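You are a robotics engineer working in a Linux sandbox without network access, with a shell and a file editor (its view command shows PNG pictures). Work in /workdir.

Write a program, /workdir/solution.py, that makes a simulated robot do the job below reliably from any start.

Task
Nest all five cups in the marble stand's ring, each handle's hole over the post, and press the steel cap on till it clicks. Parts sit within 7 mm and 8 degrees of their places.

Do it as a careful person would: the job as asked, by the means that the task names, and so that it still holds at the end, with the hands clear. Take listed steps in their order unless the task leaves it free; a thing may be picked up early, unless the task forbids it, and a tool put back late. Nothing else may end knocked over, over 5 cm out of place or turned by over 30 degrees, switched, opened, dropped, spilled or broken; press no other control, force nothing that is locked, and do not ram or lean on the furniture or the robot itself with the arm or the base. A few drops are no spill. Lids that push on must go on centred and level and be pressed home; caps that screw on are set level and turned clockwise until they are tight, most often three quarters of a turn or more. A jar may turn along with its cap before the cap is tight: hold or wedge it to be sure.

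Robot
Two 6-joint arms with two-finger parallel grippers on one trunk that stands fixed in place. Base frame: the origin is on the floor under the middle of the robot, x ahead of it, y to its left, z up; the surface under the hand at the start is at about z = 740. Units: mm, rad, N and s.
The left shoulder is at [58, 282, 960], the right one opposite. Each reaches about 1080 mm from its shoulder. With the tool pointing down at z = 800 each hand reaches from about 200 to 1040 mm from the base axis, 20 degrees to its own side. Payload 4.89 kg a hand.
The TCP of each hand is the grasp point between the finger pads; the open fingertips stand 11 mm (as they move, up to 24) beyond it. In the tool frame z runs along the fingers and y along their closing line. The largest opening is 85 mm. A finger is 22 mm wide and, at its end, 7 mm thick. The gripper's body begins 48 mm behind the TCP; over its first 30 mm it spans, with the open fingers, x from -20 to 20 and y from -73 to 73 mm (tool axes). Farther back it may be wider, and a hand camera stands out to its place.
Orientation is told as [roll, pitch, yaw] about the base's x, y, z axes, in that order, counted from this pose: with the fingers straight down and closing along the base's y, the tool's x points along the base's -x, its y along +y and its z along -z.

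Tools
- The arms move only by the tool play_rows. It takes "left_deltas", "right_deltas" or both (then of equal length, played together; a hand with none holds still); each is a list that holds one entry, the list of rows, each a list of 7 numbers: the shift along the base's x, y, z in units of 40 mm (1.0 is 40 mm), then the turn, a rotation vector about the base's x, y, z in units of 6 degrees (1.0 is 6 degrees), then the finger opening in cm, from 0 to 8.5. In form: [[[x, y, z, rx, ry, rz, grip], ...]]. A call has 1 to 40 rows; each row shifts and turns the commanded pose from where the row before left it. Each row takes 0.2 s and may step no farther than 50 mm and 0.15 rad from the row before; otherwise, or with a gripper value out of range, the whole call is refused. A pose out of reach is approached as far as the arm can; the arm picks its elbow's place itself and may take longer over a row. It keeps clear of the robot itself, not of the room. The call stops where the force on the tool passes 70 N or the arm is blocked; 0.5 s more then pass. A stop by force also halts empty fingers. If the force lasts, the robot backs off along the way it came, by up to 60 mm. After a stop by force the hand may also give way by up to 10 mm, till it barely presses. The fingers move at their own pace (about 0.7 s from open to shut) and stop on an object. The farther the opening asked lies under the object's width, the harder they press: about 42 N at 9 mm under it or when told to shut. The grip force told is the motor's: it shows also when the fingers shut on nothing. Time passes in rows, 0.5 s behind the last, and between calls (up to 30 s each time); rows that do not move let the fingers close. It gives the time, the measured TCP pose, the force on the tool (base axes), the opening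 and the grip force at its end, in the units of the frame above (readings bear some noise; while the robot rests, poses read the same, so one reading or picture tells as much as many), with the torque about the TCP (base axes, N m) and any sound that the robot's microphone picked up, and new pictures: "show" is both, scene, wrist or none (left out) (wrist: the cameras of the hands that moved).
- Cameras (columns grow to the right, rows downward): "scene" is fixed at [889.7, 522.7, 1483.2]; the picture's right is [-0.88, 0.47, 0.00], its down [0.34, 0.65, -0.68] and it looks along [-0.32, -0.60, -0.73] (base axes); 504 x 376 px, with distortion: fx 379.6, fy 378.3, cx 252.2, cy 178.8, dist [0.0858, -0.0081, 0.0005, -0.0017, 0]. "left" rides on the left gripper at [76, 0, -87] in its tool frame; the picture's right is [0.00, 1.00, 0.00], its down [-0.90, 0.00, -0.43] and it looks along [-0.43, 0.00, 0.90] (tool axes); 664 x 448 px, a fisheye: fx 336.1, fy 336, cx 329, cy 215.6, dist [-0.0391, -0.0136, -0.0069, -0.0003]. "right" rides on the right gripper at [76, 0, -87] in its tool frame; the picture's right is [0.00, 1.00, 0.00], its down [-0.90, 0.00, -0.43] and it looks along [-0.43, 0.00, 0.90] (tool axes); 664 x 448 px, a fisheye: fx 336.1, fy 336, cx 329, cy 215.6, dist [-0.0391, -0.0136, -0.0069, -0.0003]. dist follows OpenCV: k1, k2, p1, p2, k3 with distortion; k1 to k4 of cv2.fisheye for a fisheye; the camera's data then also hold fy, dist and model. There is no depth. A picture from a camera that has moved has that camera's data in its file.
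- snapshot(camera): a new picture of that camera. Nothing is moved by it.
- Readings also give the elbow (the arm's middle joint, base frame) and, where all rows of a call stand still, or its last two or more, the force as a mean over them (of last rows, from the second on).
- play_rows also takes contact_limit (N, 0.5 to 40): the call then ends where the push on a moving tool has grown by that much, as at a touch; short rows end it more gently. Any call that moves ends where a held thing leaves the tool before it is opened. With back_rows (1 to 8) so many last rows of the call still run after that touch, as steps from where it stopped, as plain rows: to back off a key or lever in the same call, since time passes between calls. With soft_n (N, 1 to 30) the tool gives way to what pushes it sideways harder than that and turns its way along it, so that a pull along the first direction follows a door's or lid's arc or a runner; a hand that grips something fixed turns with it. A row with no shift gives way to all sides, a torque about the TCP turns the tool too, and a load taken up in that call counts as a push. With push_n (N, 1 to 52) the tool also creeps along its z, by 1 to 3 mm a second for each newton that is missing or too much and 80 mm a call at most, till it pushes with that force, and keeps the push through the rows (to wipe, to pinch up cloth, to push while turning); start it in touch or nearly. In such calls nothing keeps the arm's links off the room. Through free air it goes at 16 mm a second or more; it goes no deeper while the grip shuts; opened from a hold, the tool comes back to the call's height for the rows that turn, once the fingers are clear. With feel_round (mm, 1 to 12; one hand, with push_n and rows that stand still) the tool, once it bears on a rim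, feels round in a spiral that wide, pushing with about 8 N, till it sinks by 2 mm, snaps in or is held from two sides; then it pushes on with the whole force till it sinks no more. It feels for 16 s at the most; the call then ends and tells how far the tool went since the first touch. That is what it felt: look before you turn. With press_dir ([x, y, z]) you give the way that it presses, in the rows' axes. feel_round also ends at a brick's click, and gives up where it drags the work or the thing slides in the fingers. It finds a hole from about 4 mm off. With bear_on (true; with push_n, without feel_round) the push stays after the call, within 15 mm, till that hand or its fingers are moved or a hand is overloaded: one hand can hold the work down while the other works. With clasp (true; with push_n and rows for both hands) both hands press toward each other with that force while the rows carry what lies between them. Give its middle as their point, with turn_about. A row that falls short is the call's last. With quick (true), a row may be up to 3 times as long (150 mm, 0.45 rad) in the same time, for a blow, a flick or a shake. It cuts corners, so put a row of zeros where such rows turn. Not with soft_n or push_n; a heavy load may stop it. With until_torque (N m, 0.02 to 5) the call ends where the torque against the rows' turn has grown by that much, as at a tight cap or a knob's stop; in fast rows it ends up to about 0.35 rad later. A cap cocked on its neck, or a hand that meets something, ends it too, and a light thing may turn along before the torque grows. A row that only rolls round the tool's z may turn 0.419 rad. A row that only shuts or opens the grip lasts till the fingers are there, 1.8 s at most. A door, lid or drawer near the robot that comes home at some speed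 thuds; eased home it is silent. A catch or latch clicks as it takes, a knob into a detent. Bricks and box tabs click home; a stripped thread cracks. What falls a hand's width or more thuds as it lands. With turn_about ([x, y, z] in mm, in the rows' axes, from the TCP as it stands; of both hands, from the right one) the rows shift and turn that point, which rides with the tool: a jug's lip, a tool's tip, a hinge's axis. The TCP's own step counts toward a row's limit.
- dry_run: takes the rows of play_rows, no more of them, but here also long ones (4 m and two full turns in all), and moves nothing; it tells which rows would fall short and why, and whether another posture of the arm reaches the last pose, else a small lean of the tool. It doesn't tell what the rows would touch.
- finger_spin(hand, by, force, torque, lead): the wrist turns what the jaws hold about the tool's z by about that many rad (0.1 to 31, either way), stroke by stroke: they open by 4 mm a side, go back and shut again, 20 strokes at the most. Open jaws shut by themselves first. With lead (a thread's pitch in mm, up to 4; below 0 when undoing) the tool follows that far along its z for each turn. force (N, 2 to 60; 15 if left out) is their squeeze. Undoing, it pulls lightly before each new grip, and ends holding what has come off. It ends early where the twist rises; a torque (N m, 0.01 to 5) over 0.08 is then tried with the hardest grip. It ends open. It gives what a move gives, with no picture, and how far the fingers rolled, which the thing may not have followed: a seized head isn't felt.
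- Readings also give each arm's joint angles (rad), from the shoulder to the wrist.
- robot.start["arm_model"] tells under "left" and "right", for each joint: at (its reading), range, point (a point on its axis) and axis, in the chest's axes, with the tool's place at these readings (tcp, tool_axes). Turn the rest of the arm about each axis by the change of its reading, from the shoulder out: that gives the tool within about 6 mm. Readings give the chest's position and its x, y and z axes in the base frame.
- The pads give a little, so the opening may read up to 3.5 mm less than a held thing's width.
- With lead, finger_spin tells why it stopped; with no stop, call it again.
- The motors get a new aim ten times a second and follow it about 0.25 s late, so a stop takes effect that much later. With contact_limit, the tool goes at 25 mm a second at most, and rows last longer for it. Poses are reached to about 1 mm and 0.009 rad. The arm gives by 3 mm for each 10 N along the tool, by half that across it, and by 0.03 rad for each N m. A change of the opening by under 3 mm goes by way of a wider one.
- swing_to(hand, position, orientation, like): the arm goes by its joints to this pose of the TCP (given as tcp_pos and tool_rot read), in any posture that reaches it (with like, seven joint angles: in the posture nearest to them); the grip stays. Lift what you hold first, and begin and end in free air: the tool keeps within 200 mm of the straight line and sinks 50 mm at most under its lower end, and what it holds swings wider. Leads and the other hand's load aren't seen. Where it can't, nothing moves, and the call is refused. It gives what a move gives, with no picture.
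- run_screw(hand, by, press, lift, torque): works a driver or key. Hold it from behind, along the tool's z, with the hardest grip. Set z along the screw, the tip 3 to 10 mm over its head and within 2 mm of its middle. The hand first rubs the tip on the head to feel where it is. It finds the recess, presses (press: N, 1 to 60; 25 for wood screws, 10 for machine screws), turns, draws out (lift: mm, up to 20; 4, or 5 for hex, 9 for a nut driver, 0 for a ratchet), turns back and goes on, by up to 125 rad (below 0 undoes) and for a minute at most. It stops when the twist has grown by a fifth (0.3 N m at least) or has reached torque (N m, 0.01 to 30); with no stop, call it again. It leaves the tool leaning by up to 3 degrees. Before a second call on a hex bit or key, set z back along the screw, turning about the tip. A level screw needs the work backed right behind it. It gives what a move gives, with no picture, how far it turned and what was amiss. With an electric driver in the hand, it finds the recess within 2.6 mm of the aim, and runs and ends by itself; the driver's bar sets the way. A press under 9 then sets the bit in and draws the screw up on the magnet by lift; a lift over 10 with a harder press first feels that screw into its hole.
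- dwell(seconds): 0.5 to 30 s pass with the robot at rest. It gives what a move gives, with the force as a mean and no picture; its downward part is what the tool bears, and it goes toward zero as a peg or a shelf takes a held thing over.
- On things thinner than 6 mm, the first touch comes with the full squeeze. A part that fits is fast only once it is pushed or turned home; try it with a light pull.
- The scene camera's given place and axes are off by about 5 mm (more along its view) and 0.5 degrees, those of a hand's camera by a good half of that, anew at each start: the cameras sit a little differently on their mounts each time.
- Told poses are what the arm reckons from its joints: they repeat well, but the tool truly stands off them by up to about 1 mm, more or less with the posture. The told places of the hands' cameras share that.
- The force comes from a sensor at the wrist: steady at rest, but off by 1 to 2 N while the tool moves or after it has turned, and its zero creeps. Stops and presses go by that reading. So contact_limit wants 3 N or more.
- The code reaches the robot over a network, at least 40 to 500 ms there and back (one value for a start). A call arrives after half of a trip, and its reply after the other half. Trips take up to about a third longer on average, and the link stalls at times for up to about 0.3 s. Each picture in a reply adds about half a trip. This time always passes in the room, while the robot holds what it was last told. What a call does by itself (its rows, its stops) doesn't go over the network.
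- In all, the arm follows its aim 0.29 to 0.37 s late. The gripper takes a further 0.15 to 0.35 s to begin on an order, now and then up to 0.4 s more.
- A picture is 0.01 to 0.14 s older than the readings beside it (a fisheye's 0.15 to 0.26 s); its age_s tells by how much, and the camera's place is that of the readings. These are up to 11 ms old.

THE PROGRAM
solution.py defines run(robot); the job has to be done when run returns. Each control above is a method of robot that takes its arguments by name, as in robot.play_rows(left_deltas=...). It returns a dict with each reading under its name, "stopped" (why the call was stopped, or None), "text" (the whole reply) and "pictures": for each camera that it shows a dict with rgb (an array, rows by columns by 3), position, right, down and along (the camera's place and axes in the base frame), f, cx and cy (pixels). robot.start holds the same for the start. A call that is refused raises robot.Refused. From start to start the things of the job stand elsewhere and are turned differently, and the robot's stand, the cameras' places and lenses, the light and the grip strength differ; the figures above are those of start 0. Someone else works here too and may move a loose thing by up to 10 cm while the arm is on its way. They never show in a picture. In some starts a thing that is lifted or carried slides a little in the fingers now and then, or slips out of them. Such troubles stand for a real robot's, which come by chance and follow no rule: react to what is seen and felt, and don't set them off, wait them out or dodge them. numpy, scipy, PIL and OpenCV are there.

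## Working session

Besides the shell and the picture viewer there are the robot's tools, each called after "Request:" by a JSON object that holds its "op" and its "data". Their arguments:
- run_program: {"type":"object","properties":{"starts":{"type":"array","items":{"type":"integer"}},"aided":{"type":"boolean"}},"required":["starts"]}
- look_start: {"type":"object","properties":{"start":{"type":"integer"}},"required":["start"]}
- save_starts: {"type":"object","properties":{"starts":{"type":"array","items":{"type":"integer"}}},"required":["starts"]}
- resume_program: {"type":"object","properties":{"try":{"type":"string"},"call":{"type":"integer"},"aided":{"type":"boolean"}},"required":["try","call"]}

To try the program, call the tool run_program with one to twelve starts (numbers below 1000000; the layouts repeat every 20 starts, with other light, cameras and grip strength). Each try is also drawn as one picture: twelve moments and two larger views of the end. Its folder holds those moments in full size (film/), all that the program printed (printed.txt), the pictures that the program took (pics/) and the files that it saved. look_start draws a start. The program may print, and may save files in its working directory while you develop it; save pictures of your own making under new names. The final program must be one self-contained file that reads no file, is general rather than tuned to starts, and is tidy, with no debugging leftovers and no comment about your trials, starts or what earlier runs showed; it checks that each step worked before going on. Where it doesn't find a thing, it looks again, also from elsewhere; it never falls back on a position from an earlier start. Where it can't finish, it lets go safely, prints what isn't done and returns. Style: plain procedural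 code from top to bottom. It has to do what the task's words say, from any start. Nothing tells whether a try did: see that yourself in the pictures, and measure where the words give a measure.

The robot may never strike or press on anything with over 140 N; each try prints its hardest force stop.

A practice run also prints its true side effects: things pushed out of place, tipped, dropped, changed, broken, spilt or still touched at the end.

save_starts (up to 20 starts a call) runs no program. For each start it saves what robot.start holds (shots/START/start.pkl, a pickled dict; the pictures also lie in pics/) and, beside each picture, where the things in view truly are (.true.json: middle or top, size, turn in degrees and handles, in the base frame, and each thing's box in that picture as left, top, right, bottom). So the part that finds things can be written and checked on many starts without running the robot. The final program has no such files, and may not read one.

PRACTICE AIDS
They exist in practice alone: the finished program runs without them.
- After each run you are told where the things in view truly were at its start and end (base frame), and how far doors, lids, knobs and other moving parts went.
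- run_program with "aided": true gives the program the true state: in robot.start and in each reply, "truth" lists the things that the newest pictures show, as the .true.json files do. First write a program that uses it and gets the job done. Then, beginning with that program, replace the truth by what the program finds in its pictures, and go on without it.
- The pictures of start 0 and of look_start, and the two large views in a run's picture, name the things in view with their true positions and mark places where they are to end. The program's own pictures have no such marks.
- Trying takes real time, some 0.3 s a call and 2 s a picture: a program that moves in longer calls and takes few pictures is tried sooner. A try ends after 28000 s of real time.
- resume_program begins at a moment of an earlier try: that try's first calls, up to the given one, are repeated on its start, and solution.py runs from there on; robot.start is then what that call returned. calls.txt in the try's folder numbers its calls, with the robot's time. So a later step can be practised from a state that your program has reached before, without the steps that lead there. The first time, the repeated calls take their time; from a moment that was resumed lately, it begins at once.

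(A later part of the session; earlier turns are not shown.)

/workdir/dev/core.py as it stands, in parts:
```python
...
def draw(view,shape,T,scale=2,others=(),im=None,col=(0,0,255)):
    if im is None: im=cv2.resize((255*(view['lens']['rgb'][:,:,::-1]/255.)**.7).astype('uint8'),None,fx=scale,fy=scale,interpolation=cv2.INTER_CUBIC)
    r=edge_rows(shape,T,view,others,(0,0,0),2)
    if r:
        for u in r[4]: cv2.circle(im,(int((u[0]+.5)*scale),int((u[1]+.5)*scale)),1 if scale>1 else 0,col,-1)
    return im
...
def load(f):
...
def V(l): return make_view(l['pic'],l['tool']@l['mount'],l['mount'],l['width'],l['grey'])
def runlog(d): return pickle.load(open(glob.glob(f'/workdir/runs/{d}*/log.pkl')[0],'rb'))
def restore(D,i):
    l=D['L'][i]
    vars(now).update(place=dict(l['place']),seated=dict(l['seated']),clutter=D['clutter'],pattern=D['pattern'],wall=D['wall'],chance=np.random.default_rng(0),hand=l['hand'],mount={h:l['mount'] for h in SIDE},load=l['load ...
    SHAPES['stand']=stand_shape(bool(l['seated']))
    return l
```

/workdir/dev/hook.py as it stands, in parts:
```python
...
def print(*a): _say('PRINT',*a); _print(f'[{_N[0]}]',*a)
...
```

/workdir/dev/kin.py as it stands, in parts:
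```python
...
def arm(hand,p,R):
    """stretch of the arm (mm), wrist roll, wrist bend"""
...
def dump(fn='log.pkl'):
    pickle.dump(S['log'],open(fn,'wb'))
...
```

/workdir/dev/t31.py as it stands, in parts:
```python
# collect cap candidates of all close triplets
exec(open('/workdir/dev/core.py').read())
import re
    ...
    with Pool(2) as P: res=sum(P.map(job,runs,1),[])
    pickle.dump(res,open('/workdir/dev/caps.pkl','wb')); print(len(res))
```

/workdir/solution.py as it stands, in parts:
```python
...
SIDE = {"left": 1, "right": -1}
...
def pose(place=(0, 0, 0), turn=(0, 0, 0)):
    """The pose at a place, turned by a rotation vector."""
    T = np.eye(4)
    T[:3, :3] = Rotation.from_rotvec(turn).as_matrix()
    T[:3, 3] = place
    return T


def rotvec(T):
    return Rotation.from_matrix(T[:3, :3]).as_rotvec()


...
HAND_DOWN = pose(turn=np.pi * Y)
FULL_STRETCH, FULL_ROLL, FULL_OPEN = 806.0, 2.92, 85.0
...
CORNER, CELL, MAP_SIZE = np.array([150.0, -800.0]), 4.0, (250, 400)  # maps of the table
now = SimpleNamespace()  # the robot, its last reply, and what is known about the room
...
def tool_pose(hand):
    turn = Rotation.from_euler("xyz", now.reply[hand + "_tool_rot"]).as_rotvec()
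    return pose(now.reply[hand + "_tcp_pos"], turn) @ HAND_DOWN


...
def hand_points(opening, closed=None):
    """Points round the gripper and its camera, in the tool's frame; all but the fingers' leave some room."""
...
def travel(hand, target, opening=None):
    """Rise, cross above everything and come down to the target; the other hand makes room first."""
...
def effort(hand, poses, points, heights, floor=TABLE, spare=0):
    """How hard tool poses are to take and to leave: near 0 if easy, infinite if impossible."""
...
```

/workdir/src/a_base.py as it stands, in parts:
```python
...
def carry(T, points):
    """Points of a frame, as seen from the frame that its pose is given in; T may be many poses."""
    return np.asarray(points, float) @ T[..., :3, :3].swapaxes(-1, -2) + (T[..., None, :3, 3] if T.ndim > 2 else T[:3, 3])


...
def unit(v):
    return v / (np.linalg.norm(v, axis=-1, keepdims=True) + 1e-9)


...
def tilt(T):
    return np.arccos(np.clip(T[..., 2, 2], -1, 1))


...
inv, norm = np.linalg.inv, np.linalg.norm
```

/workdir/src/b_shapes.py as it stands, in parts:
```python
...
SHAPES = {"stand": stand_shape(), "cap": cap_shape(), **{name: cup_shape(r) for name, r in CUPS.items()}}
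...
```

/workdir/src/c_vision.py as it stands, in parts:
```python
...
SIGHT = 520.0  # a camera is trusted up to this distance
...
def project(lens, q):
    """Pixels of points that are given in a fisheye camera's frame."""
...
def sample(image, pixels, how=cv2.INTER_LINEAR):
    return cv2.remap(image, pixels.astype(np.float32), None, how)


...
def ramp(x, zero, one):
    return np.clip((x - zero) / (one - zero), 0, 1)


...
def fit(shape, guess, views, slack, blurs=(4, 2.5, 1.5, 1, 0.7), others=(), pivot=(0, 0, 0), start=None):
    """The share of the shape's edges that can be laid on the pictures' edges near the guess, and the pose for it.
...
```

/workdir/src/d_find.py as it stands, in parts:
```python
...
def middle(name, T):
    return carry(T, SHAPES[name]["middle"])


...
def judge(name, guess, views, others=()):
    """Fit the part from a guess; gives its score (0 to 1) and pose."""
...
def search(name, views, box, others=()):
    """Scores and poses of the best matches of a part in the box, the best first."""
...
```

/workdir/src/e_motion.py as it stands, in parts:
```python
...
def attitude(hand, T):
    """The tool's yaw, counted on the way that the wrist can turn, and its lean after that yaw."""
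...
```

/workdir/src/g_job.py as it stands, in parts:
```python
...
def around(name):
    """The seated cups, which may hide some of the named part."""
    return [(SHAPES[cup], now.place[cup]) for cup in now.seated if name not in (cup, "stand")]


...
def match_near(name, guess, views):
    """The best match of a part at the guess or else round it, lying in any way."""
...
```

```bash
cd /workdir; cat > dev/t32.py <<'E'
exec(open('/workdir/dev/core.py').read())
res=pickle.load(open('dev/caps.pkl','rb'))
C=[]
for k,r in enumerate(res):
    c=np.array(r['truth']['centre'])
    for s,T in r['found']:
        e=norm(carry(T,-12*Z)-c); good=e<3 and abs(np.degrees(tilt(T))-r['truth']['tilt'])<20
        C.append((s,k,T,'T' if good else 'N' if e<20 else 'F'))
def best(kind):
    o={}
    for s,k,T,kd in C:
        if kd==kind and s>o.get(k,(0,))[0]: o[k]=(s,k,T)
    return sorted(o.values(),key=lambda x:-x[0])
for kd in 'TNF': b=best(kd); print(kd,len(b),np.round([x[0] for x in b[:60]],2))
def tile(s,k,T):
    row=[]
    for l in res[k]['ls'][:3]:
        v=V(l); u=project(v['lens'],carry(inv(v['eye']),middle('cap',T)))
        im=draw(v,SHAPES['cap'],T,1.5); im=cv2.copyMakeBorder(im,300,300,300,300,0); x,y=np.clip(int(u[0]*1.5),-200,1100)+300,np.clip(int(u[1]*1.5),-200,800)+300
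        row.append(im[y-65:y+65,x-65:x+65].copy())
    row=np.hstack(row+[np.zeros((130,130,3),'uint8')]*(3-len(row))); cv2.putText(row,f"{res[k]['run'][-2:]} {s:.2f} {T[0,3]:.0f},{T[1,3]:.0f}",(2,12),0,.45,(0,255,255),1); return row
t=[tile(*x) for x in best('F')[:24]]+[tile(*x) for x in best('T')[-8:]]
cv2.imwrite('pics/t32.png',np.vstack([np.hstack(t[i:i+4]) for i in range(0,32,4)]))
E
python dev/t32.py
```

```text
T 109 [0.55 0.55 0.53 0.53 0.53 0.53 0.52 0.52 0.52 0.51 0.5  0.5  0.5  0.5  0.5  0.5  0.49 0.49 0.49 0.48 0.48 0.48 0.48 0.48 0.48 0.48 0.48 0.48 0.47 0.47 0.47 0.46 0.46
 0.46 0.46 0.45 0.45 0.44 0.44 0.44 0.44 0.44 0.43 0.43 0.43 0.42 0.42 0.42 0.42 0.42 0.42 0.42 0.42 0.42 0.42 0.42 0.42 0.42 0.41 0.41]
N 108 [0.34 0.34 0.33 0.32 0.32 0.32 0.32 0.32 0.32 0.32 0.32 0.32 0.32 0.32 0.31 0.31 0.31 0.31 0.31 0.31 0.3  0.3  0.3  0.3  0.3  0.3  0.3  0.3  0.3  0.3  0.3  0.3  0.3
 0.3  0.3  0.29 0.29 0.29 0.29 0.29 0.29 0.29 0.29 0.29 0.29 0.29 0.29 0.29 0.29 0.28 0.28 0.28 0.28 0.28 0.28 0.28 0.28 0.28 0.28 0.28]
F 82 [0.48 0.47 0.44 0.43 0.42 0.41 0.41 0.4  0.4  0.4  0.39 0.39 0.39 0.39 0.39 0.38 0.38 0.38 0.38 0.38 0.37 0.36 0.36 0.36 0.34 0.33 0.33 0.32 0.32 0.32 0.31 0.31 0.31
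 0.31 0.31 0.31 0.3  0.3  0.3  0.3  0.3  0.29 0.29 0.29 0.29 0.29 0.29 0.28 0.28 0.28 0.27 0.27 0.27 0.27 0.26 0.26 0.26 0.26 0.26 0.26]
```

View /workdir/pics/t32.png

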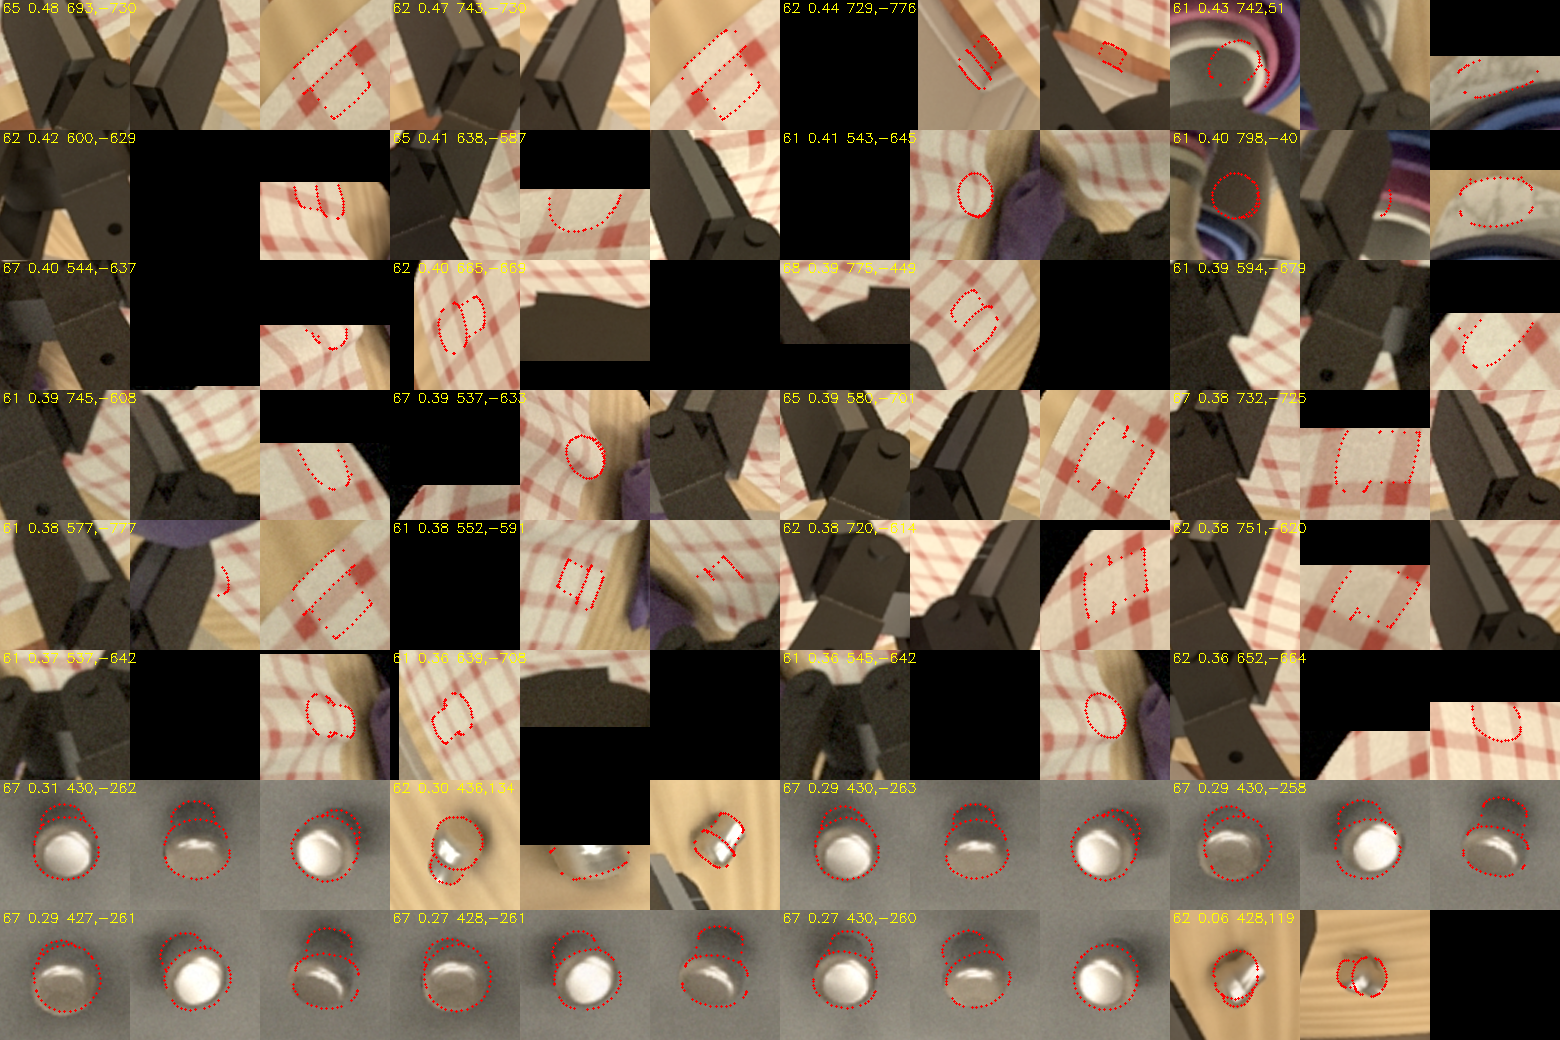

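```bash
cd /workdir; cat > dev/t33.py <<'E'
exec(open('/workdir/dev/core.py').read())
res=pickle.load(open('dev/caps.pkl','rb'))
def feats(T,vs,others):
    s=fit(SHAPES['cap'],T,vs,(1,1,1,.02,.02,.02),(.7,),others,SHAPES['cap']['middle'])[0]
    g=[];b=[];m=[]
    for v in vs:
        q=carry(inv(v['eye']),middle('cap',T)); 
        if norm(q)>SIGHT: continue
        ax=unit(np.cross(q,Y)); ay=unit(np.cross(q,ax))
        rr=np.r_[np.arange(1,11,1.),np.arange(19,31,1.5)]; a=np.linspace(0,2*np.pi,48,endpoint=False)
        px=project(v['lens'],q+rr[:,None,None]*(np.cos(a)[:,None]*ax+np.sin(a)[:,None]*ay))
        op=sample(v['open'],px)>.99; br=sample(v['tones'],px)[...,2]; gr=norm(sample(v['grain'],px),axis=2)
        if op[:10].mean()<.8 or op[10:].mean()<.3: continue
        g.append(br[:10][op[:10]].max()-np.percentile(br[10:][op[10:]],80)); b.append(gr[10:][op[10:]].mean()); m.append(gr[:10][op[:10]].mean())
    return s,g,b,m
out=[]
for k,r in enumerate(res):
    c=np.array(r['truth']['centre']); vs=[V(l) for l in r['ls']]
    for s,T in r['found']:
        e=norm(carry(T,-12*Z)-c); good=e<3 and abs(np.degrees(tilt(T))-r['truth']['tilt'])<20
        out.append((k,'T' if good else 'N' if e<25 else 'F',s,T,*feats(T,vs,r['others'])))
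pickle.dump(out,open('dev/capf.pkl','wb'))
seen={}
for k,kd,s0,T,s,g,b,m in out:
    if kd=='T':
        key=(res[k]['run'],tuple((T[:3,3]/30).round()))
        seen[key]=seen.get(key,0)+1
        if seen[key]<=2: print(res[k]['run'][-2:],res[k]['ids'],f'{s0:.2f} {s:.2f} t{np.degrees(tilt(T)):.0f} z{T[2,3]:.0f}',np.round(g,2),np.round(b,2),np.round(m,2))
print('false')
F=[o for o in out if o[1]=='F' and len(o[5])>=2]
for k,kd,s0,T,s,g,b,m in sorted(F,key=lambda o:-o[4]*ramp(np.mean(o[5]),0,.3))[:15]: print(res[k]['run'][-2:],res[k]['ids'],T[:3,3].round(),f'{s0:.2f} {s:.2f}',np.round(g,2),np.round(b,2),np.round(m,2))
print()
for k,kd,s0,T,s,g,b,m in sorted(F,key=lambda o:-o[4])[:8]: print(res[k]['run'][-2:],res[k]['ids'],T[:3,3].round(),f'{s0:.2f} {s:.2f}',np.round(g,2),np.round(b,2),np.round(m,2))
E
python dev/t33.py
```

```text
61 [60, 61, 62] 0.48 0.47 t2 z764 [0.59 0.54 0.49] [0.15 0.18 0.16] [0.45 0.6  0.58]
61 [69, 70, 71] 0.42 0.41 t0 z764 [0.61 0.5  0.47] [0.16 0.19 0.18] [0.55 0.59 0.51]
61 [120, 121, 122] 0.53 0.53 t0 z764 [0.61 0.45 0.49] [0.17 0.15 0.22] [0.43 0.38 0.59]
61 [128, 129, 130] 0.50 0.50 t1 z764 [0.6  0.46 0.48] [0.16 0.15 0.21] [0.42 0.39 0.59]
61 [136, 137, 138] 0.47 0.47 t1 z848 [0.51 0.43 0.26] [0.25 0.39 0.52] [0.6  0.48 0.4 ]
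61 [190, 191, 192] 0.41 0.41 t0 z848 [0.53 0.5  0.24] [0.36 0.53 0.4 ] [0.45 0.53 0.36]
62 [257, 258, 259] 0.55 0.55 t1 z763 [0.67 0.34 0.24] [0.14 0.2  0.2 ] [0.52 0.48 0.49]
62 [265, 266, 267] 0.50 0.50 t0 z763 [0.39 0.44 0.2 ] [0.14 0.13 0.13] [0.43 0.62 0.36]
62 [273, 274, 275] 0.55 0.55 t1 z763 [0.4  0.35 0.21] [0.16 0.17 0.17] [0.43 0.56 0.36]
62 [281, 282, 283] 0.30 0.38 t79 z753 [0.43 0.42] [0.22 0.26] [0.47 0.62]
62 [311, 312, 313] 0.06 0.29 t76 z755 [0.53 0.44] [0.16 0.34] [0.59 0.58]
62 [314, 315, 316] 0.31 0.41 t90 z751 [0.43 0.57 0.42] [0.15 0.18 0.19] [0.59 0.58 0.53]
62 [314, 315, 316] 0.21 0.25 t85 z751 [0.43 0.57 0.43] [0.15 0.18 0.19] [0.6  0.58 0.52]
65 [84, 85, 86] 0.46 0.46 t2 z763 [0.72 0.46 0.46] [0.18 0.19 0.13] [0.66 0.46 0.41]
65 [93, 94, 95] 0.49 0.49 t0 z763 [0.64 0.45 0.51] [0.18 0.18 0.15] [0.51 0.51 0.46]
65 [138, 139, 140] 0.50 0.50 t1 z847 [0.48 0.45 0.48] [0.28 0.39 0.32] [0.43 0.48 0.4 ]
66 [58, 59, 60] 0.46 0.46 t2 z763 [0.88 0.87 0.82] [0.07 0.09 0.09] [0.47 0.41 0.62]
66 [67, 68, 69] 0.44 0.44 t2 z763 [0.88 0.84 0.8 ] [0.07 0.09 0.09] [0.47 0.41 0.6 ]
67 [72, 73, 74] 0.42 0.41 t2 z763 [0.84 0.87 0.78] [0.13 0.12 0.12] [0.5  0.44 0.59]
67 [81, 82, 83] 0.41 0.41 t1 z763 [0.9  0.88 0.86] [0.13 0.13 0.13] [0.5  0.44 0.57]
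67 [291, 292, 293] 0.26 0.27 t9 z765 [0.86 0.84 0.89] [0.14 0.12 0.14] [0.62 0.5  0.61]
67 [441, 442, 443] 0.25 0.25 t1 z767 [0.85 0.8  0.87] [0.13 0.14 0.12] [0.62 0.43 0.61]
68 [102, 103, 104] 0.43 0.43 t0 z768 [0.26 0.29 0.37] [0.11 0.14 0.11] [0.33 0.44 0.53]
68 [111, 112, 113] 0.48 0.48 t1 z768 [0.22 0.31 0.36] [0.12 0.14 0.11] [0.34 0.43 0.56]
68 [122, 123, 124] 0.48 0.48 t1 z846 [0.19 0.65 0.57] [0.36 0.56 0.43] [0.69 0.44 0.45]
68 [135, 136, 137] 0.48 0.48 t1 z846 [0.37 0.46 0.56] [0.53 0.41 0.35] [0.37 0.51 0.59]
71 [68, 69, 70] 0.50 0.50 t1 z763 [0.53 0.31 0.56] [0.15 0.17 0.27] [0.42 0.33 0.48]
71 [77, 78, 79] 0.49 0.49 t1 z763 [0.55 0.33 0.55] [0.15 0.17 0.26] [0.4  0.35 0.46]
77 [66, 67, 68] 0.39 0.39 t78 z753 [0.46 0.71 0.68] [0.16 0.13 0.12] [0.42 0.47 0.48]
77 [75, 76, 77] 0.40 0.39 t78 z753 [0.51 0.71 0.71] [0.12 0.14 0.13] [0.45 0.47 0.51]
77 [111, 112, 113] 0.23 0.23 t80 z753 [0.38 0.37 0.2 ] [0.13 0.11 0.11] [0.36 0.47 0.36]
77 [114, 115, 116] 0.16 0.15 t59 z755 [0.67 0.07 0.19] [0.14 0.14 0.13] [0.42 0.52 0.44]
77 [117, 118, 119] 0.22 0.22 t86 z752 [0.18 0.21 0.15] [0.13 0.08 0.17] [0.38 0.66 0.43]
80 [68, 69, 70] 0.48 0.48 t2 z764 [0.74 0.61 0.54] [0.13 0.25 0.17] [0.49 0.49 0.48]
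80 [86, 87, 88] 0.33 0.36 t8 z763 [0.65 0.6  0.56] [0.13 0.11 0.21] [0.39 0.56 0.61]
80 [97, 98, 99] 0.53 0.53 t1 z846 [0.36 0.45 0.32] [0.28 0.46 0.41] [0.61 0.51 0.57]
false
61 [178, 179, 180] [735.  56. 742.] 0.31 0.32 [0.83 0.26] [0.67 0.54] [0.45 0.44]
61 [181, 182, 183] [816.  91. 765.] 0.27 0.28 [0.36 0.3 ] [0.45 0.56] [0.12 0.44]
80 [97, 98, 99] [608.  39. 735.] 0.31 0.31 [0.31 0.29 0.2 ] [0.56 0.46 0.61] [0.43 0.57 0.36]
61 [181, 182, 183] [826. 108. 754.] 0.27 0.27 [0.35 0.26] [0.47 0.56] [0.12 0.49]
61 [181, 182, 183] [817.  87. 758.] 0.26 0.26 [0.36 0.27] [0.44 0.55] [0.12 0.45]
61 [190, 191, 192] [718. -24. 745.] 0.31 0.30 [0.24 0.44 0.09] [0.4  0.7  0.65] [0.43 0.86 0.31]
80 [97, 98, 99] [602.  37. 756.] 0.29 0.29 [0.32 0.29 0.19] [0.55 0.51 0.62] [0.46 0.56 0.29]
65 [138, 139, 140] [800.  63. 758.] 0.28 0.26 [0.49 0.44 0.28] [0.54 0.36 0.75] [0.42 0.55 0.16]
80 [86, 87, 88] [640. -40. 764.] 0.25 0.25 [0.39 0.26 0.47] [0.42 0.29 0.37] [0.48 0.45 0.56]
65 [138, 139, 140] [800.  63. 758.] 0.26 0.24 [0.49 0.44 0.31] [0.55 0.36 0.76] [0.42 0.55 0.16]
80 [68, 69, 70] [640. -40. 764.] 0.25 0.25 [0.21 0.43 0.23] [0.39 0.36 0.31] [0.38 0.51 0.53]
80 [97, 98, 99] [602.  39. 755.] 0.27 0.26 [0.32 0.3  0.19] [0.55 0.51 0.63] [0.47 0.58 0.27]
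61 [181, 182, 183] [725. -35. 756.] 0.23 0.23 [0.27 0.39] [0.22 0.31] [0.29 0.34]
61 [190, 191, 192] [731.  77. 753.] 0.26 0.28 [0.23 0.18 0.29] [0.39 0.38 0.43] [0.44 0.38 0.14]
61 [175, 176, 177] [787. -39. 758.] 0.28 0.29 [0.2  0.24] [0.45 0.5 ] [0.53 0.41]

61 [175, 176, 177] [798. -40. 754.] 0.40 0.41 [-0.47  0.36] [0.57 0.45] [0.15 0.38]
61 [178, 179, 180] [848. 156. 763.] 0.40 0.41 [ 0.22 -0.13] [0.65 0.36] [0.76 0.22]
61 [235, 236, 237] [ 639. -713.  740.] 0.34 0.33 [0.03 0.07] [0.45 0.49] [0.34 0.42]
61 [178, 179, 180] [735.  56. 742.] 0.31 0.32 [0.83 0.26] [0.67 0.54] [0.45 0.44]
67 [144, 145, 146] [ 550. -683.  764.] 0.32 0.31 [0.1  0.11] [0.39 0.55] [0.42 0.53]
77 [81, 82, 83] [ 462. -116.  761.] 0.30 0.31 [ 0.06  0.3  -0.06] [0.53 0.43 0.39] [0.42 0.43 0.29]
80 [97, 98, 99] [608.  39. 735.] 0.31 0.31 [0.31 0.29 0.2 ] [0.56 0.46 0.61] [0.43 0.57 0.36]
68 [122, 123, 124] [805.  63. 760.] 0.31 0.31 [0.06 0.1  0.04] [0.56 0.51 0.5 ] [0.18 0.23 0.21]
```

```bash
cd /workdir; cat > dev/t34.py <<'E'
exec(open('/workdir/dev/core.py').read())
D=runlog('013_start63'); l=D['L'][61]; print(l['hand'],l['tool'].round(4).tolist()); print(arm('right',l['tool']), np.degrees(attitude('right',l['tool'])))
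E
python dev/t34.py; cat dev/kin.py | head -40; python - <<'E'
import pickle
s=pickle.load(open('/workdir/shots/0/start.pkl','rb')); print(s['arm_model']['right']); print(s['text'][-1500:])
E
cat runs/013_start63/printed.txt | head -8
```

```text
right [[-0.7414, 0.4185, 0.5247, 484.1], [0.2799, 0.9034, -0.325, 270.9], [-0.61, -0.0941, -0.7868, 768.7], [0.0, 0.0, 0.0, 1.0]]
(np.float64(713.9773489831754), np.float64(-1.4469025625454497), array([0.51, 0.86, 0.  ]), array([306.44, 263.36, 960.91])) [-23.01  -5.81 -37.66   0.  ]
import numpy as np, cv2, pickle
from scipy.spatial.transform import Rotation as Rot
DOWN=np.diag([-1.,1.,-1.]); UP=np.array([0,0,1.])
SIDE={'left':1,'right':-1}
def turn(v): return Rot.from_rotvec(v).as_matrix()
def unit(v): return np.asarray(v,float)/np.linalg.norm(v)
def wrap(a): return (a+np.pi)%(2*np.pi)-np.pi
def arm(hand,p,R):
    """stretch of the arm (mm), wrist roll, wrist bend"""
    s=SIDE[hand]
    w=p-242*R[:,2]-np.array([60,420*s,960.])
    d=np.hypot(w[0],w[1])
    th=np.arctan2(w[1],w[0])+s*np.arcsin(min(1,134/d))
    out=np.array([np.cos(th),np.sin(th),0]); n=np.cross(UP,out)
    a=np.cross(R[:,2],n); bend=np.linalg.norm(a); a=a/bend
    q=w-100*a
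    return np.hypot(q@out,q[2]), np.arctan2(R[:,1]@a*-1, -R[:,0]@a), np.arcsin(min(1,bend)), th
S={}
def init(robot):
    S['r']=robot.start; S['grip']={'left':8.5,'right':8.5}; S['log']=[]
def pose(h):
    r=S['r']; return np.array(r[h+'_tcp_pos']), Rot.from_euler('xyz',r[h+'_tool_rot']).as_matrix()@DOWN
def split(h,p,R):
    ax=np.cross(-UP,R[:,2]); n=np.linalg.norm(ax)
    lean=ax/max(n,1e-9)*np.arctan2(n,-R[2,2])
    F=turn(-lean)@R@DOWN
    _,roll,_,th=arm(h,p,R)
    return lean, th+roll+wrap(np.arctan2(F[1,0],F[0,0])-th-roll)
def path(h,p0,R0,p1,R1,g,step=45):
    l0,y0=split(h,p0,R0); l1,y1=split(h,p1,R1)
    n=max(1,int(np.ceil(max(np.linalg.norm(p1-p0)/step,(abs(y1-y0)+np.linalg.norm(l1-l0))/0.14))))
    rows=[];Rp=R0
    for i in range(1,n+1):
        t=i/n; R=turn(l0+(l1-l0)*t)@turn(UP*(y0+(y1-y0)*t))@DOWN
        rows.append([*((p1-p0)/n/40),*(Rot.from_matrix(R@Rp.T).as_rotvec()/np.radians(6)),g]); Rp=R
    return [[float(x) for x in r] for r in rows]
def move(robot,h,p=None,R=None,g=None,step=45,rest=0,**kw):
    p0,Ra=pose(h)
    if R is None: R=Ra
    if p is None: p=p0
{'at': [-0.03491, -0.00384, 0.0, 1.90189, 1.89839, 1.5708, -0.0356], 'range': [[-2.96706, 2.96706], [-1.65806, 1.95477], [0.0, 0.0], [0.03491, 2.86234], [-1.15192, 4.76475], [-2.96706, 2.96706], [-3.05433, 3.05433]], 'point': [[60.0, -420.0, 0.0], [64.8, -282.1, 0.0], [64.8, -282.1, 0.0], [58.6, -413.0, 425.0], [429.6, -425.9, 299.0], [434.0, -299.0, 299.0], [534.0, -302.5, 199.0]], 'axis': [[0.0, 0.0, 1.0], [0.0349, 0.9994, 0.0], [0.0, 0.0, 0.0], [0.0349, 0.9994, 0.0], [-0.0349, -0.9994, 0.0], [-0.9994, 0.0349, -0.0002], [0.0002, -0.0001, -1.0]], 'slides': [False, False, False, False, False, False, False], 'tcp': [534.0, -302.5, 56.9], 'tool_axes': [[-1.0, -0.0006, -0.0002], [-0.0006, 1.0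, -0.0001], [0.0002, -0.0001, -1.0]]}
time: 0.0
left_tcp_pos: [692.2, 276.2, 997.8]
left_tool_rot: [0.0, 0.0, 0.0]
left_ft_force: [0.0, 0.0, 0.0]
left_ft_torque: [0.0, 0.0, 0.0]
left_gripper_width: 85.3
left_gripper_force: 0.0
left_joint angles: [0.016, 0.384, 0.0, 1.482, 1.868, 1.571, 0.016]
left_elbow: [219.0, 410.0, 1353.8]
right_tcp_pos: [533.8, -302.5, 1016.8]
right_tool_rot: [0.0, 0.0, 0.0]
right_ft_force: [0.0, 0.0, 0.0]
right_ft_torque: [0.0, 0.0, 0.0]
right_gripper_width: 85.3
right_gripper_force: 0.1
right_joint angles: [-0.035, -0.003, 0.0, 1.902, 1.899, 1.571, -0.035]
right_elbow: [59.0, -412.9, 1385.0]
chest position: [0.1, 0.1, 960.1]
chest axes: [[1.0, 0.0, 0.0], [0.0, 1.0, 0.0], [0.0, 0.0, 1.0]]
[162] pink: it slipped out of the fingers
[219] white: it slipped out of the fingers
[220] white: stopped in row 1 (left hand): the held thing left the tool; the commanded pose is now the measured one
[238] white: the arm did not get there
[241] white: the arm did not get there
[244] white: the arm did not get there
[247] white: the arm did not get there
[250] white: the arm did not get there
```

View /workdir/runs/013_start63/film.png

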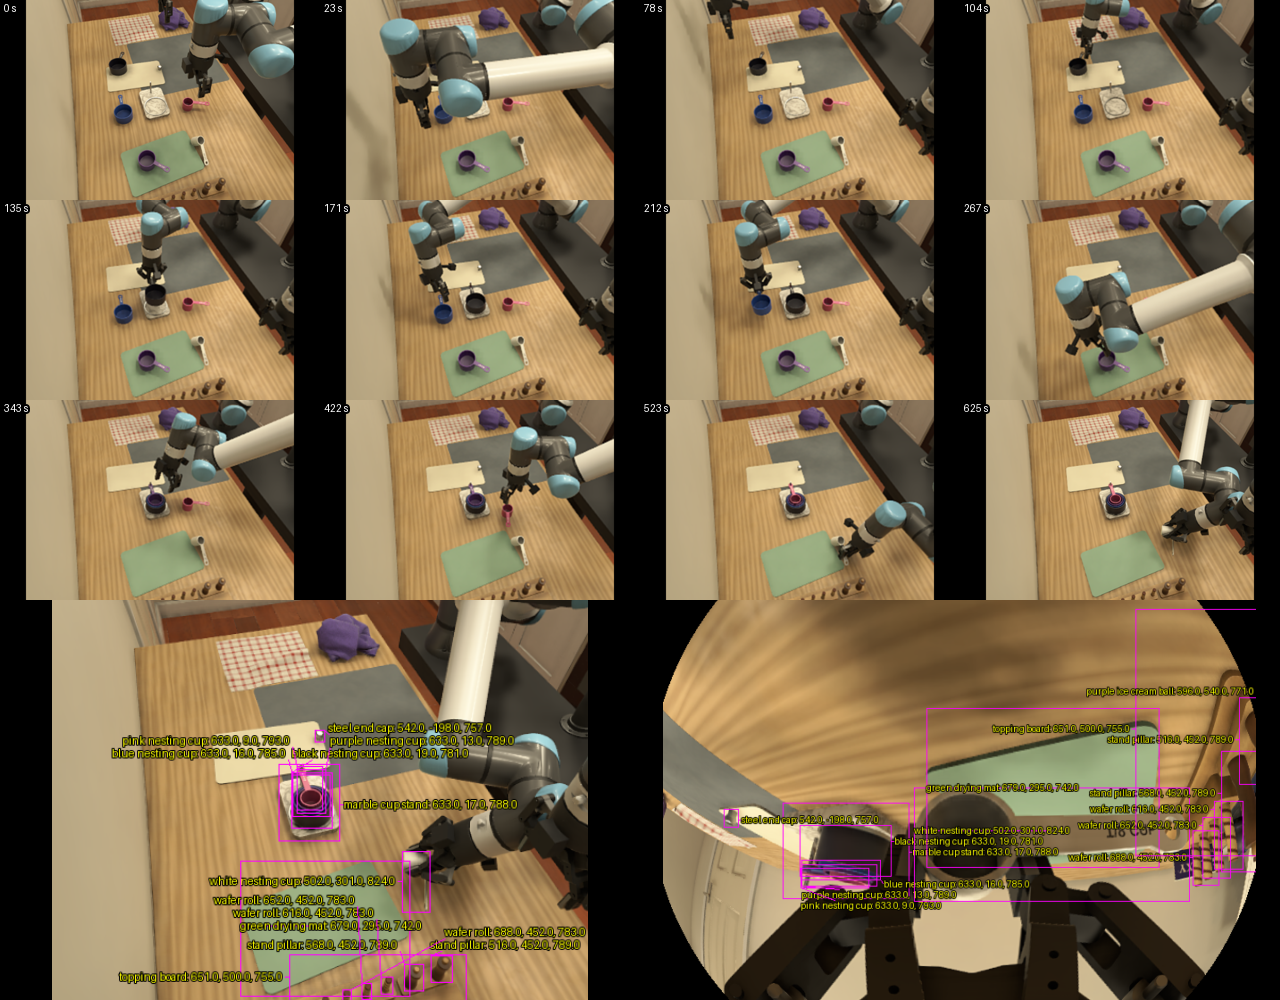

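```bash
cd /workdir; cat src/*.py > solution.py; cat >> solution.py <<'E'

import pickle
def rows_for(hand,poses):
    rows, at = [], tool_pose(hand)
    for T in poses:
        shift, turn = T[:3, 3] - at[:3, 3], rotvec(T @ inv(at))
        rows.append(np.r_[shift/40, turn/np.radians(6), 4].round(5).tolist()); at=T
    return rows
def way_to(hand,start,target,n=14):
    a, b = (np.r_[attitude(hand, T), T[:3,3]] for T in (start, target))
    way=np.array([pose(v[4:], v[0] * Z) @ pose(turn=v[1:4]) @ HAND_DOWN for v in np.linspace(a,b,n)])
    way[:,2,3]=max(way[:,2,3].max(),900)
    for _ in range(3):
        stretch, _, out, _ = arm(hand, way)
        way[:, :3, 3] -= np.maximum(0, stretch - FULL_STRETCH)[:, None] * out
    return [*way,target]
def run(robot):
    vars(now).update(robot=robot, reply=robot.start, hand="right", grip=dict.fromkeys(SIDE, FULL_OPEN), load=None,
                     mount={}, grey={}, place={}, seated={}, clutter=np.zeros(MAP_SIZE), wall=1000.0,
                     sure_of_stand=False, clicked=False, chance=np.random.default_rng(0))
    out=[]
    for park in ((400,430,1030),(300,620,1060)):
        now.hand='left'; travel('left',pose(park)@HAND_DOWN); now.hand='right'
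        travel('right',pose((560,-100,930))@HAND_DOWN)
        rng=np.random.default_rng(1)
        T=np.eye(4); T[:3]=[[-0.7414, 0.4185, 0.5247, 484.1], [0.2799, 0.9034, -0.325, 270.9], [-0.61, -0.0941, -0.7868, 768.7]]
        T=pose(T[:3,3],rotvec(T)); Ts=[T,pose(100*Z)@T]
        while len(Ts)<260:
            a=rng.uniform(0,6.28); T=pose((rng.uniform(270,950),rng.uniform(-600,300),rng.uniform(760,900)),rng.uniform(0,1)**.6*np.array([np.cos(a),np.sin(a),0]))@pose(turn=rng.uniform(0,6.28)*Z)@HAND_DOWN
            if effort('right',T[None],hand_points(30),now.clutter)[0]<np.inf: Ts.append(T)
        for T in Ts:
            try: r=robot.dry_run(right_deltas=[rows_for('right',way_to('right',tool_pose('right'),T))]); t=r['text']
            except robot.Refused as e: t='REF '+str(e)
            out.append((park,T,t))
    pickle.dump(out,open('out.pkl','wb'))
    print(out[0][2][:600]); print(out[1][2][:600]); print(list(r))
E
```

```text
(no output)
```

Request:
{"op": "run_program", "data": {"starts": [63], "aided": true}}

```text
start 63: the program ran to its end; ended at 57 s after 528 calls; force stops 0; side effects: none; picture: runs/014_start63/film.png
truly, at the start (base frame, mm): marble cup stand middle [633.0, 17.0, 788.0], turned -90.0 degrees; black nesting cup middle [742.0, -277.0, 768.0], turned -117.0 degrees; blue nesting cup middle [782.0, 21.0, 763.0], turned -92.0 degrees; purple nesting cup middle [715.0, 313.0, 768.0], turned 134.0 degrees; pink nesting cup middle [456.0, 94.0, 763.0], turned 156.0 degrees; white nesting cup middle [522.0, 302.0, 750.0], turned 87.0 degrees; steel end cap middle [542.0, -198.0, 757.0], turned 48.0 degrees; green drying mat middle [679.0, 295.0, 742.0], turned -85.0 degrees; cream drying mat middle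 [679.0, -192.0, 742.0], turned -95.0 degrees; stand pillar middle [516.0, 452.0, 789.0], turned -90.0 degrees; stand pillar middle [568.0, 452.0, 789.0], turned -90.0 degrees; wafer roll middle [616.0, 452.0, 783.0], turned -90.0 degrees; wafer roll middle [652.0, 452.0, 783.0], turned -90.0 degrees; wafer roll middle [688.0, 452.0, 783.0], turned -90.0 degrees; wafer roll middle [724.0, 452.0, 783.0], turned -90.0 degrees; topping board middle [651.0, 500.0, 755.0], turned -90.0 degrees
truly, at the end (base frame, mm): marble cup stand middle [633.0, 17.0, 788.0], turned -90.0 degrees; black nesting cup middle [742.0, -277.0, 768.0], turned -117.0 degrees; blue nesting cup middle [782.0, 21.0, 763.0], turned -92.0 degrees; purple nesting cup middle [715.0, 313.0, 768.0], turned 134.0 degrees; pink nesting cup middle [456.0, 94.0, 763.0], turned 156.0 degrees; white nesting cup middle [522.0, 302.0, 750.0], turned 87.0 degrees; steel end cap middle [542.0, -198.0, 757.0], turned 48.0 degrees; cream drying mat middle [679.0, -192.0, 742.0], turned -95.0 degrees; pink ice cream ball middle [526.0, 540.0, 771.0], turned -20.0 degrees; stand pillar middle [516.0, 452.0, 789.0], turned -90.0 degrees; stand pillar middle [568.0, 452.0, 789.0], turned -90.0 degrees; purple ice cream ball middle [596.0, 540.0, 771.0], turned 120.0 degrees
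right hand would fall short: row 14, 15 (row 14: the arm would meet the other arm; short by 18.0 mm and 0.035 rad; another posture of the arm reaches the last pose)
right hand would fall short: row 14, 15 (row 14: the arm would meet the other arm; short by 18.0 mm and 0.035 rad; no clear posture reaches the last pose from here; it does with the tool turned by [0.209, 0.122, 0.087] rad about the base axes)
['stopped', 'text', 'every row is in reach', 'truth', 'pictures']
```

```bash
cd /workdir; cat > dev/t35.py <<'E'
exec(open('/workdir/dev/core.py').read())
out=pickle.load(open('runs/014_start63/out.pkl','rb'))
for park,T,t in out:
    if 'short' in t or 'REF' in t:
        s,r,o,f=arm('right',T); print(park[1],T[:3,3].round(),np.degrees(attitude('right',T)).round(),f'st {s:.0f} roll {r:.2f}',f.round(),t[28:130])
print(out[5][2])
E
python dev/t35.py
```

```text
430 [484. 271. 769.] [-23.  -6. -38.   0.] st 714 roll -1.45 [306. 263. 961.]  row 14, 15 (row 14: the arm would meet the other arm; short by 18.0 mm and 0.035 rad; another posture
430 [484. 271. 869.] [-23.  -6. -38.   0.] st 721 roll -1.45 [ 306.  263. 1061.]  row 14, 15 (row 14: the arm would meet the other arm; short by 18.0 mm and 0.035 rad; no clear postur
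430 [323. 240. 893.] [ 19. -35.  12.   0.] st 775 roll -0.85 [ 283.  312. 1142.]  row 14, 15 (row 14: the arm would meet the other arm; short by 23.0 mm and 0.035 rad; no clear postur
430 [ 329. -369.  803.] [-192.  -17.   10.    0.] st 97 roll -2.62 [ 199. -365. 1030.]  row 15 (row 15: the arm would meet the robot's body; short by 70.0 mm and 0.0 rad; another posture of
430 [ 372. -411.  830.] [-30.  -2. -19.   0.] st 137 roll -0.18 [ 217. -332. 1026.]  row 15 (row 15: the arm would meet the robot's body; short by 22.0 mm and 0.0 rad; no clear posture r
430 [ 315. -445.  804.] [-138.   38.  -27.    0.] st 142 roll -2.44 [ 194. -277.  964.]  row 15 (row 15: the arm would meet the robot's body; short by 34.0 mm and 0.0 rad; no clear posture r
430 [444. 194. 791.] [-12. -28. -28.   0.] st 700 roll -1.35 [ 311.  245. 1012.]  row 15 (row 15: the arm would meet the other arm; short by 129.0 mm and 0.0 rad; another posture of t
430 [ 414. -223.  898.] [-74.  44.  16.   0.] st 117 roll -1.29 [ 191. -309. 1007.]  row 14, 15 (row 14: the arm would meet the robot's body; short by 7.0 mm and 0.052 rad; no clear post
620 [323. 240. 893.] [ 19. -35.  12.   0.] st 775 roll -0.85 [ 283.  312. 1142.]  row 14, 15 (row 14: the arm would meet the other arm; short by 12.0 mm and 0.017 rad; no clear postur
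620 [409. 253. 830.] [ 89. -35.   9.   0.] st 632 roll 0.51 [ 228.  202. 1012.]  row 15 (row 15: the arm would meet the other arm; short by 38.0 mm and 0.0 rad; no clear posture reac
620 [ 329. -369.  803.] [-192.  -17.   10.    0.] st 97 roll -2.62 [ 199. -365. 1030.]  row 15 (row 15: the arm would meet the robot's body; short by 70.0 mm and 0.0 rad; another posture of
620 [ 372. -411.  830.] [-30.  -2. -19.   0.] st 137 roll -0.18 [ 217. -332. 1026.]  row 15 (row 15: the arm would meet the robot's body; short by 23.0 mm and 0.0 rad; no clear posture r
620 [ 315. -445.  804.] [-138.   38.  -27.    0.] st 142 roll -2.44 [ 194. -277.  964.]  row 15 (row 15: the arm would meet the robot's body; short by 38.0 mm and 0.0 rad; no clear posture r
620 [ 414. -223.  898.] [-74.  44.  16.   0.] st 117 roll -1.29 [ 191. -309. 1007.]  row 14, 15 (row 14: the arm would meet the robot's body; short by 7.0 mm and 0.052 rad; no clear post
every row is in reach
```

```bash
cd /workdir/runs; grep -n "white" 013_start68/log.txt | cut -c1-170 | head -30; cat > /tmp/st.py <<'E'
import re,glob,numpy as np,collections
T=collections.defaultdict(list)
for f in glob.glob('/workdir/runs/013*/log.txt'):
    for l in open(f):
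        m=re.search(r'match (\w+) \[([\d, ]+)\] ([\d.]+) \[([-\d., ]+)\] h\S+ t(\S+) ERR \[([-\d., ]+)\]',l)
        if m and m[1]!='cap':
            p=eval('['+m[4]+']'); e=np.linalg.norm(eval('['+m[6]+']'))
            kind='false' if e>5 else 'side' if float(m[5])>60 else 'seat' if p[2]>797 else 'up'
            if kind=='false' and p[0]<250: continue
            T[m[1],kind].append(float(m[3]))
for k in sorted(T): print(k,sorted(T[k])[-14:] if k[1]=='false' else sorted(T[k])[:14])
E
python /tmp/st.py
```

```text
8:[24 t53] sight white 3 [525.1, 341.1, 785.7] h-37.8 t0.0 ERR [-0.1, 0.2, -0.3] truth h-38.0 t0 14s
91:[239 t690] match white [56, 57] 0.68 [524.8, 341.2, 785.8] h-37.9 t0.3 ERR [-0.4, 0.1, -0.1] truth h-38.0 t0 0s
92:[239 t690]  misfit white [267.8 428.6 -32.8]
93:[239 t690] PLAN white right size 14.0 seats True cost 5.5 lean 30/30 target [865.3, 81.3, 820.3] h168.2 t0.2 0.2s
94:[244 t709]  follow white [56, 57, 58] True [0.72, 0.72] [524.8, 341.1, 785.8] h-38.0 t0.3 ERR [-0.4, 0.1, -0.0] truth h-38.0 t0
95:[246 t714]  follow white [56, 57, 58, 59] True [0.65, 0.7] [524.8, 341.0, 785.8] h-38.0 t0.4 ERR [-0.3, -0.1, 0.1] truth h-38.0 t0
104:[264 t756]  misfit white [0.9 0.9 7.9]
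105:[274 t784] match white [64, 65] 0.63 [747.5, -28.6, 791.1] h-136.5 t40.7 ERR [-94.1, -126.0, -47.7] truth h168.0 t0 3s
106:[282 t808] match white [66, 67] 0.36 [782.8, 41.1, 762.4] h-12.0 t87.9 ERR [-0.3, -34.5, -33.9] truth h168.0 t0 3s
107:[290 t832] match white [68, 69] 0.47 [804.1, 150.7, 761.1] h-11.7 t88.7 ERR [11.6, 30.3, -33.7] truth h168.0 t0 3s
109:[310 t879] sight white 4 [297.9, -162.2, 755.6] h91.4 t99.2 ERR [-551.8, -214.1, -48.1] truth h168.0 t0 12s
110:[316 t910] match white [76, 77] 0.30 [314.2, -211.3, 765.5] h-90.3 t82.4 ERR [-489.3, -340.3, -35.8] truth h168.0 t0 2s
111:[322 t926] match white [78, 79] 0.45 [386.7, -346.2, 790.3] h-76.0 t35.9 ERR [-431.3, -453.8, -47.7] truth h168.0 t0 2s
112:[328 t943] match white [80, 81] 0.23 [513.2, -219.9, 779.3] h6.2 t42.4 ERR [-285.8, -319.8, -52.7] truth h168.0 t0 2s
113:[334 t960] match white [82, 83] 0.35 [726.6, -462.3, 789.4] h-3.9 t23.7 ERR [-72.9, -555.5, -44.1] truth h168.0 t0 4s
114:[340 t979] match white [84, 85] 0.46 [746.2, -350.7, 791.1] h98.9 t38.2 ERR [-90.7, -421.6, -45.4] truth h168.0 t0 4s
115:[346 t999] match white [86, 87] 0.36 [745.7, -415.8, 764.4] h179.4 t88.7 ERR [-119.0, -528.4, -39.2] truth h168.0 t0 3s
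116:[354 t1026] match white [88, 89] 0.15 [280.6, 29.3, 764.4] h-88.2 t74.6 ERR [-566.4, -99.9, -41.1] truth h168.0 t0 2s
117:[360 t1042] match white [90, 91] 0.17 [308.0, 22.2, 762.6] h89.2 t88.9 ERR [-494.5, -29.2, -33.4] truth h168.0 t0 2s
119:[380 t1090] sight white 4 [298.9, 275.4, 754.7] h-90.7 t98.7 ERR [-550.3, 146.7, -45.6] truth h168.0 t0 14s
120:[388 t1127] match white [98, 99] 0.30 [144.4, 306.8, 791.8] h102.0 t11.8 ERR [-693.1, 251.6, -31.8] truth h168.0 t0 1s
121:[390 t1132] PRINT white: the arm did not get there
122:[396 t1152] match white [100, 101] 0.58 [863.8, 81.6, 819.8] h168.5 t0.4 ERR [-0.6, -0.6, 0.1] truth h168.0 t0 2s
124:[396 t1152]  misfit white [ 1.5  1.6 -0.1]
('black', 'false') [0.13, 0.16, 0.22, 0.22, 0.23, 0.25, 0.26, 0.28, 0.29, 0.29, 0.34]
('black', 'seat') [0.43, 0.5, 0.52, 0.53, 0.54, 0.56, 0.56, 0.58, 0.59, 0.59, 0.64]
('black', 'up') [0.57, 0.59, 0.62, 0.63, 0.65, 0.66, 0.67, 0.68, 0.69, 0.7, 0.71, 0.71, 0.71, 0.72]
('blue', 'false') [0.25, 0.31]
('blue', 'seat') [0.56, 0.57, 0.57, 0.58, 0.58, 0.59, 0.6, 0.61, 0.61, 0.62]
('blue', 'up') [0.63, 0.65, 0.66, 0.68, 0.68, 0.69, 0.69, 0.69, 0.69, 0.69, 0.72, 0.73]
('pink', 'seat') [0.58, 0.59, 0.6, 0.61, 0.61, 0.61, 0.62, 0.62, 0.63, 0.66]
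('pink', 'up') [0.59, 0.64, 0.64, 0.64, 0.66, 0.66, 0.67, 0.68, 0.68, 0.69, 0.7, 0.7, 0.72]
('purple', 'seat') [0.51, 0.52, 0.52, 0.53, 0.53, 0.54, 0.54, 0.54, 0.54, 0.56]
('purple', 'up') [0.6, 0.63, 0.63, 0.64, 0.64, 0.64, 0.66, 0.66, 0.66, 0.68, 0.69, 0.7, 0.7, 0.71]
('stand', 'up') [0.42, 0.52, 0.55, 0.56, 0.59, 0.61, 0.63, 0.63, 0.64, 0.64, 0.65, 0.66, 0.67, 0.69]
('white', 'false') [0.15, 0.17, 0.23, 0.3, 0.35, 0.36, 0.36, 0.45, 0.46, 0.47, 0.47, 0.63]
('white', 'seat') [0.57, 0.57, 0.58, 0.61, 0.61, 0.62, 0.63, 0.64, 0.66]
('white', 'side') [0.46, 0.48, 0.49, 0.5, 0.5, 0.5, 0.51, 0.52, 0.52, 0.53, 0.53, 0.53, 0.54, 0.55]
('white', 'up') [0.61, 0.62, 0.62, 0.64, 0.64, 0.68, 0.68, 0.68, 0.68, 0.69]
```

```bash
cd /workdir; cat > dev/t36.py <<'E'
exec(open('/workdir/dev/core.py').read())
D=runlog('013_start68'); rows=[]
for ids in ([64,65],[68,69],[84,85]):
    restore(D,ids[0]); vs=[V(D['L'][i]) for i in ids]
    g=now.place['white'] if ids[0]<80 else pose((740,-400,786))
    s,T=match_near('white',g,vs); print(s,T[:3,3],judge('white',now.place['white'],vs,around('white'))[0])
    rows.append(np.hstack([draw(v,SHAPES['white'],T,1,around('white')) for v in vs]))
cv2.imwrite('pics/t36.png',np.vstack(rows))
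E
python dev/t36.py
```

```text
0.6263847345159806 [747.53 -28.63 791.12] 0.5887362521386744
0.6266410378619177 [863.68  81.18 819.44] 0.6266410378619177
0.46707064354529 [ 742.07 -343.48  787.15] 0.0
```

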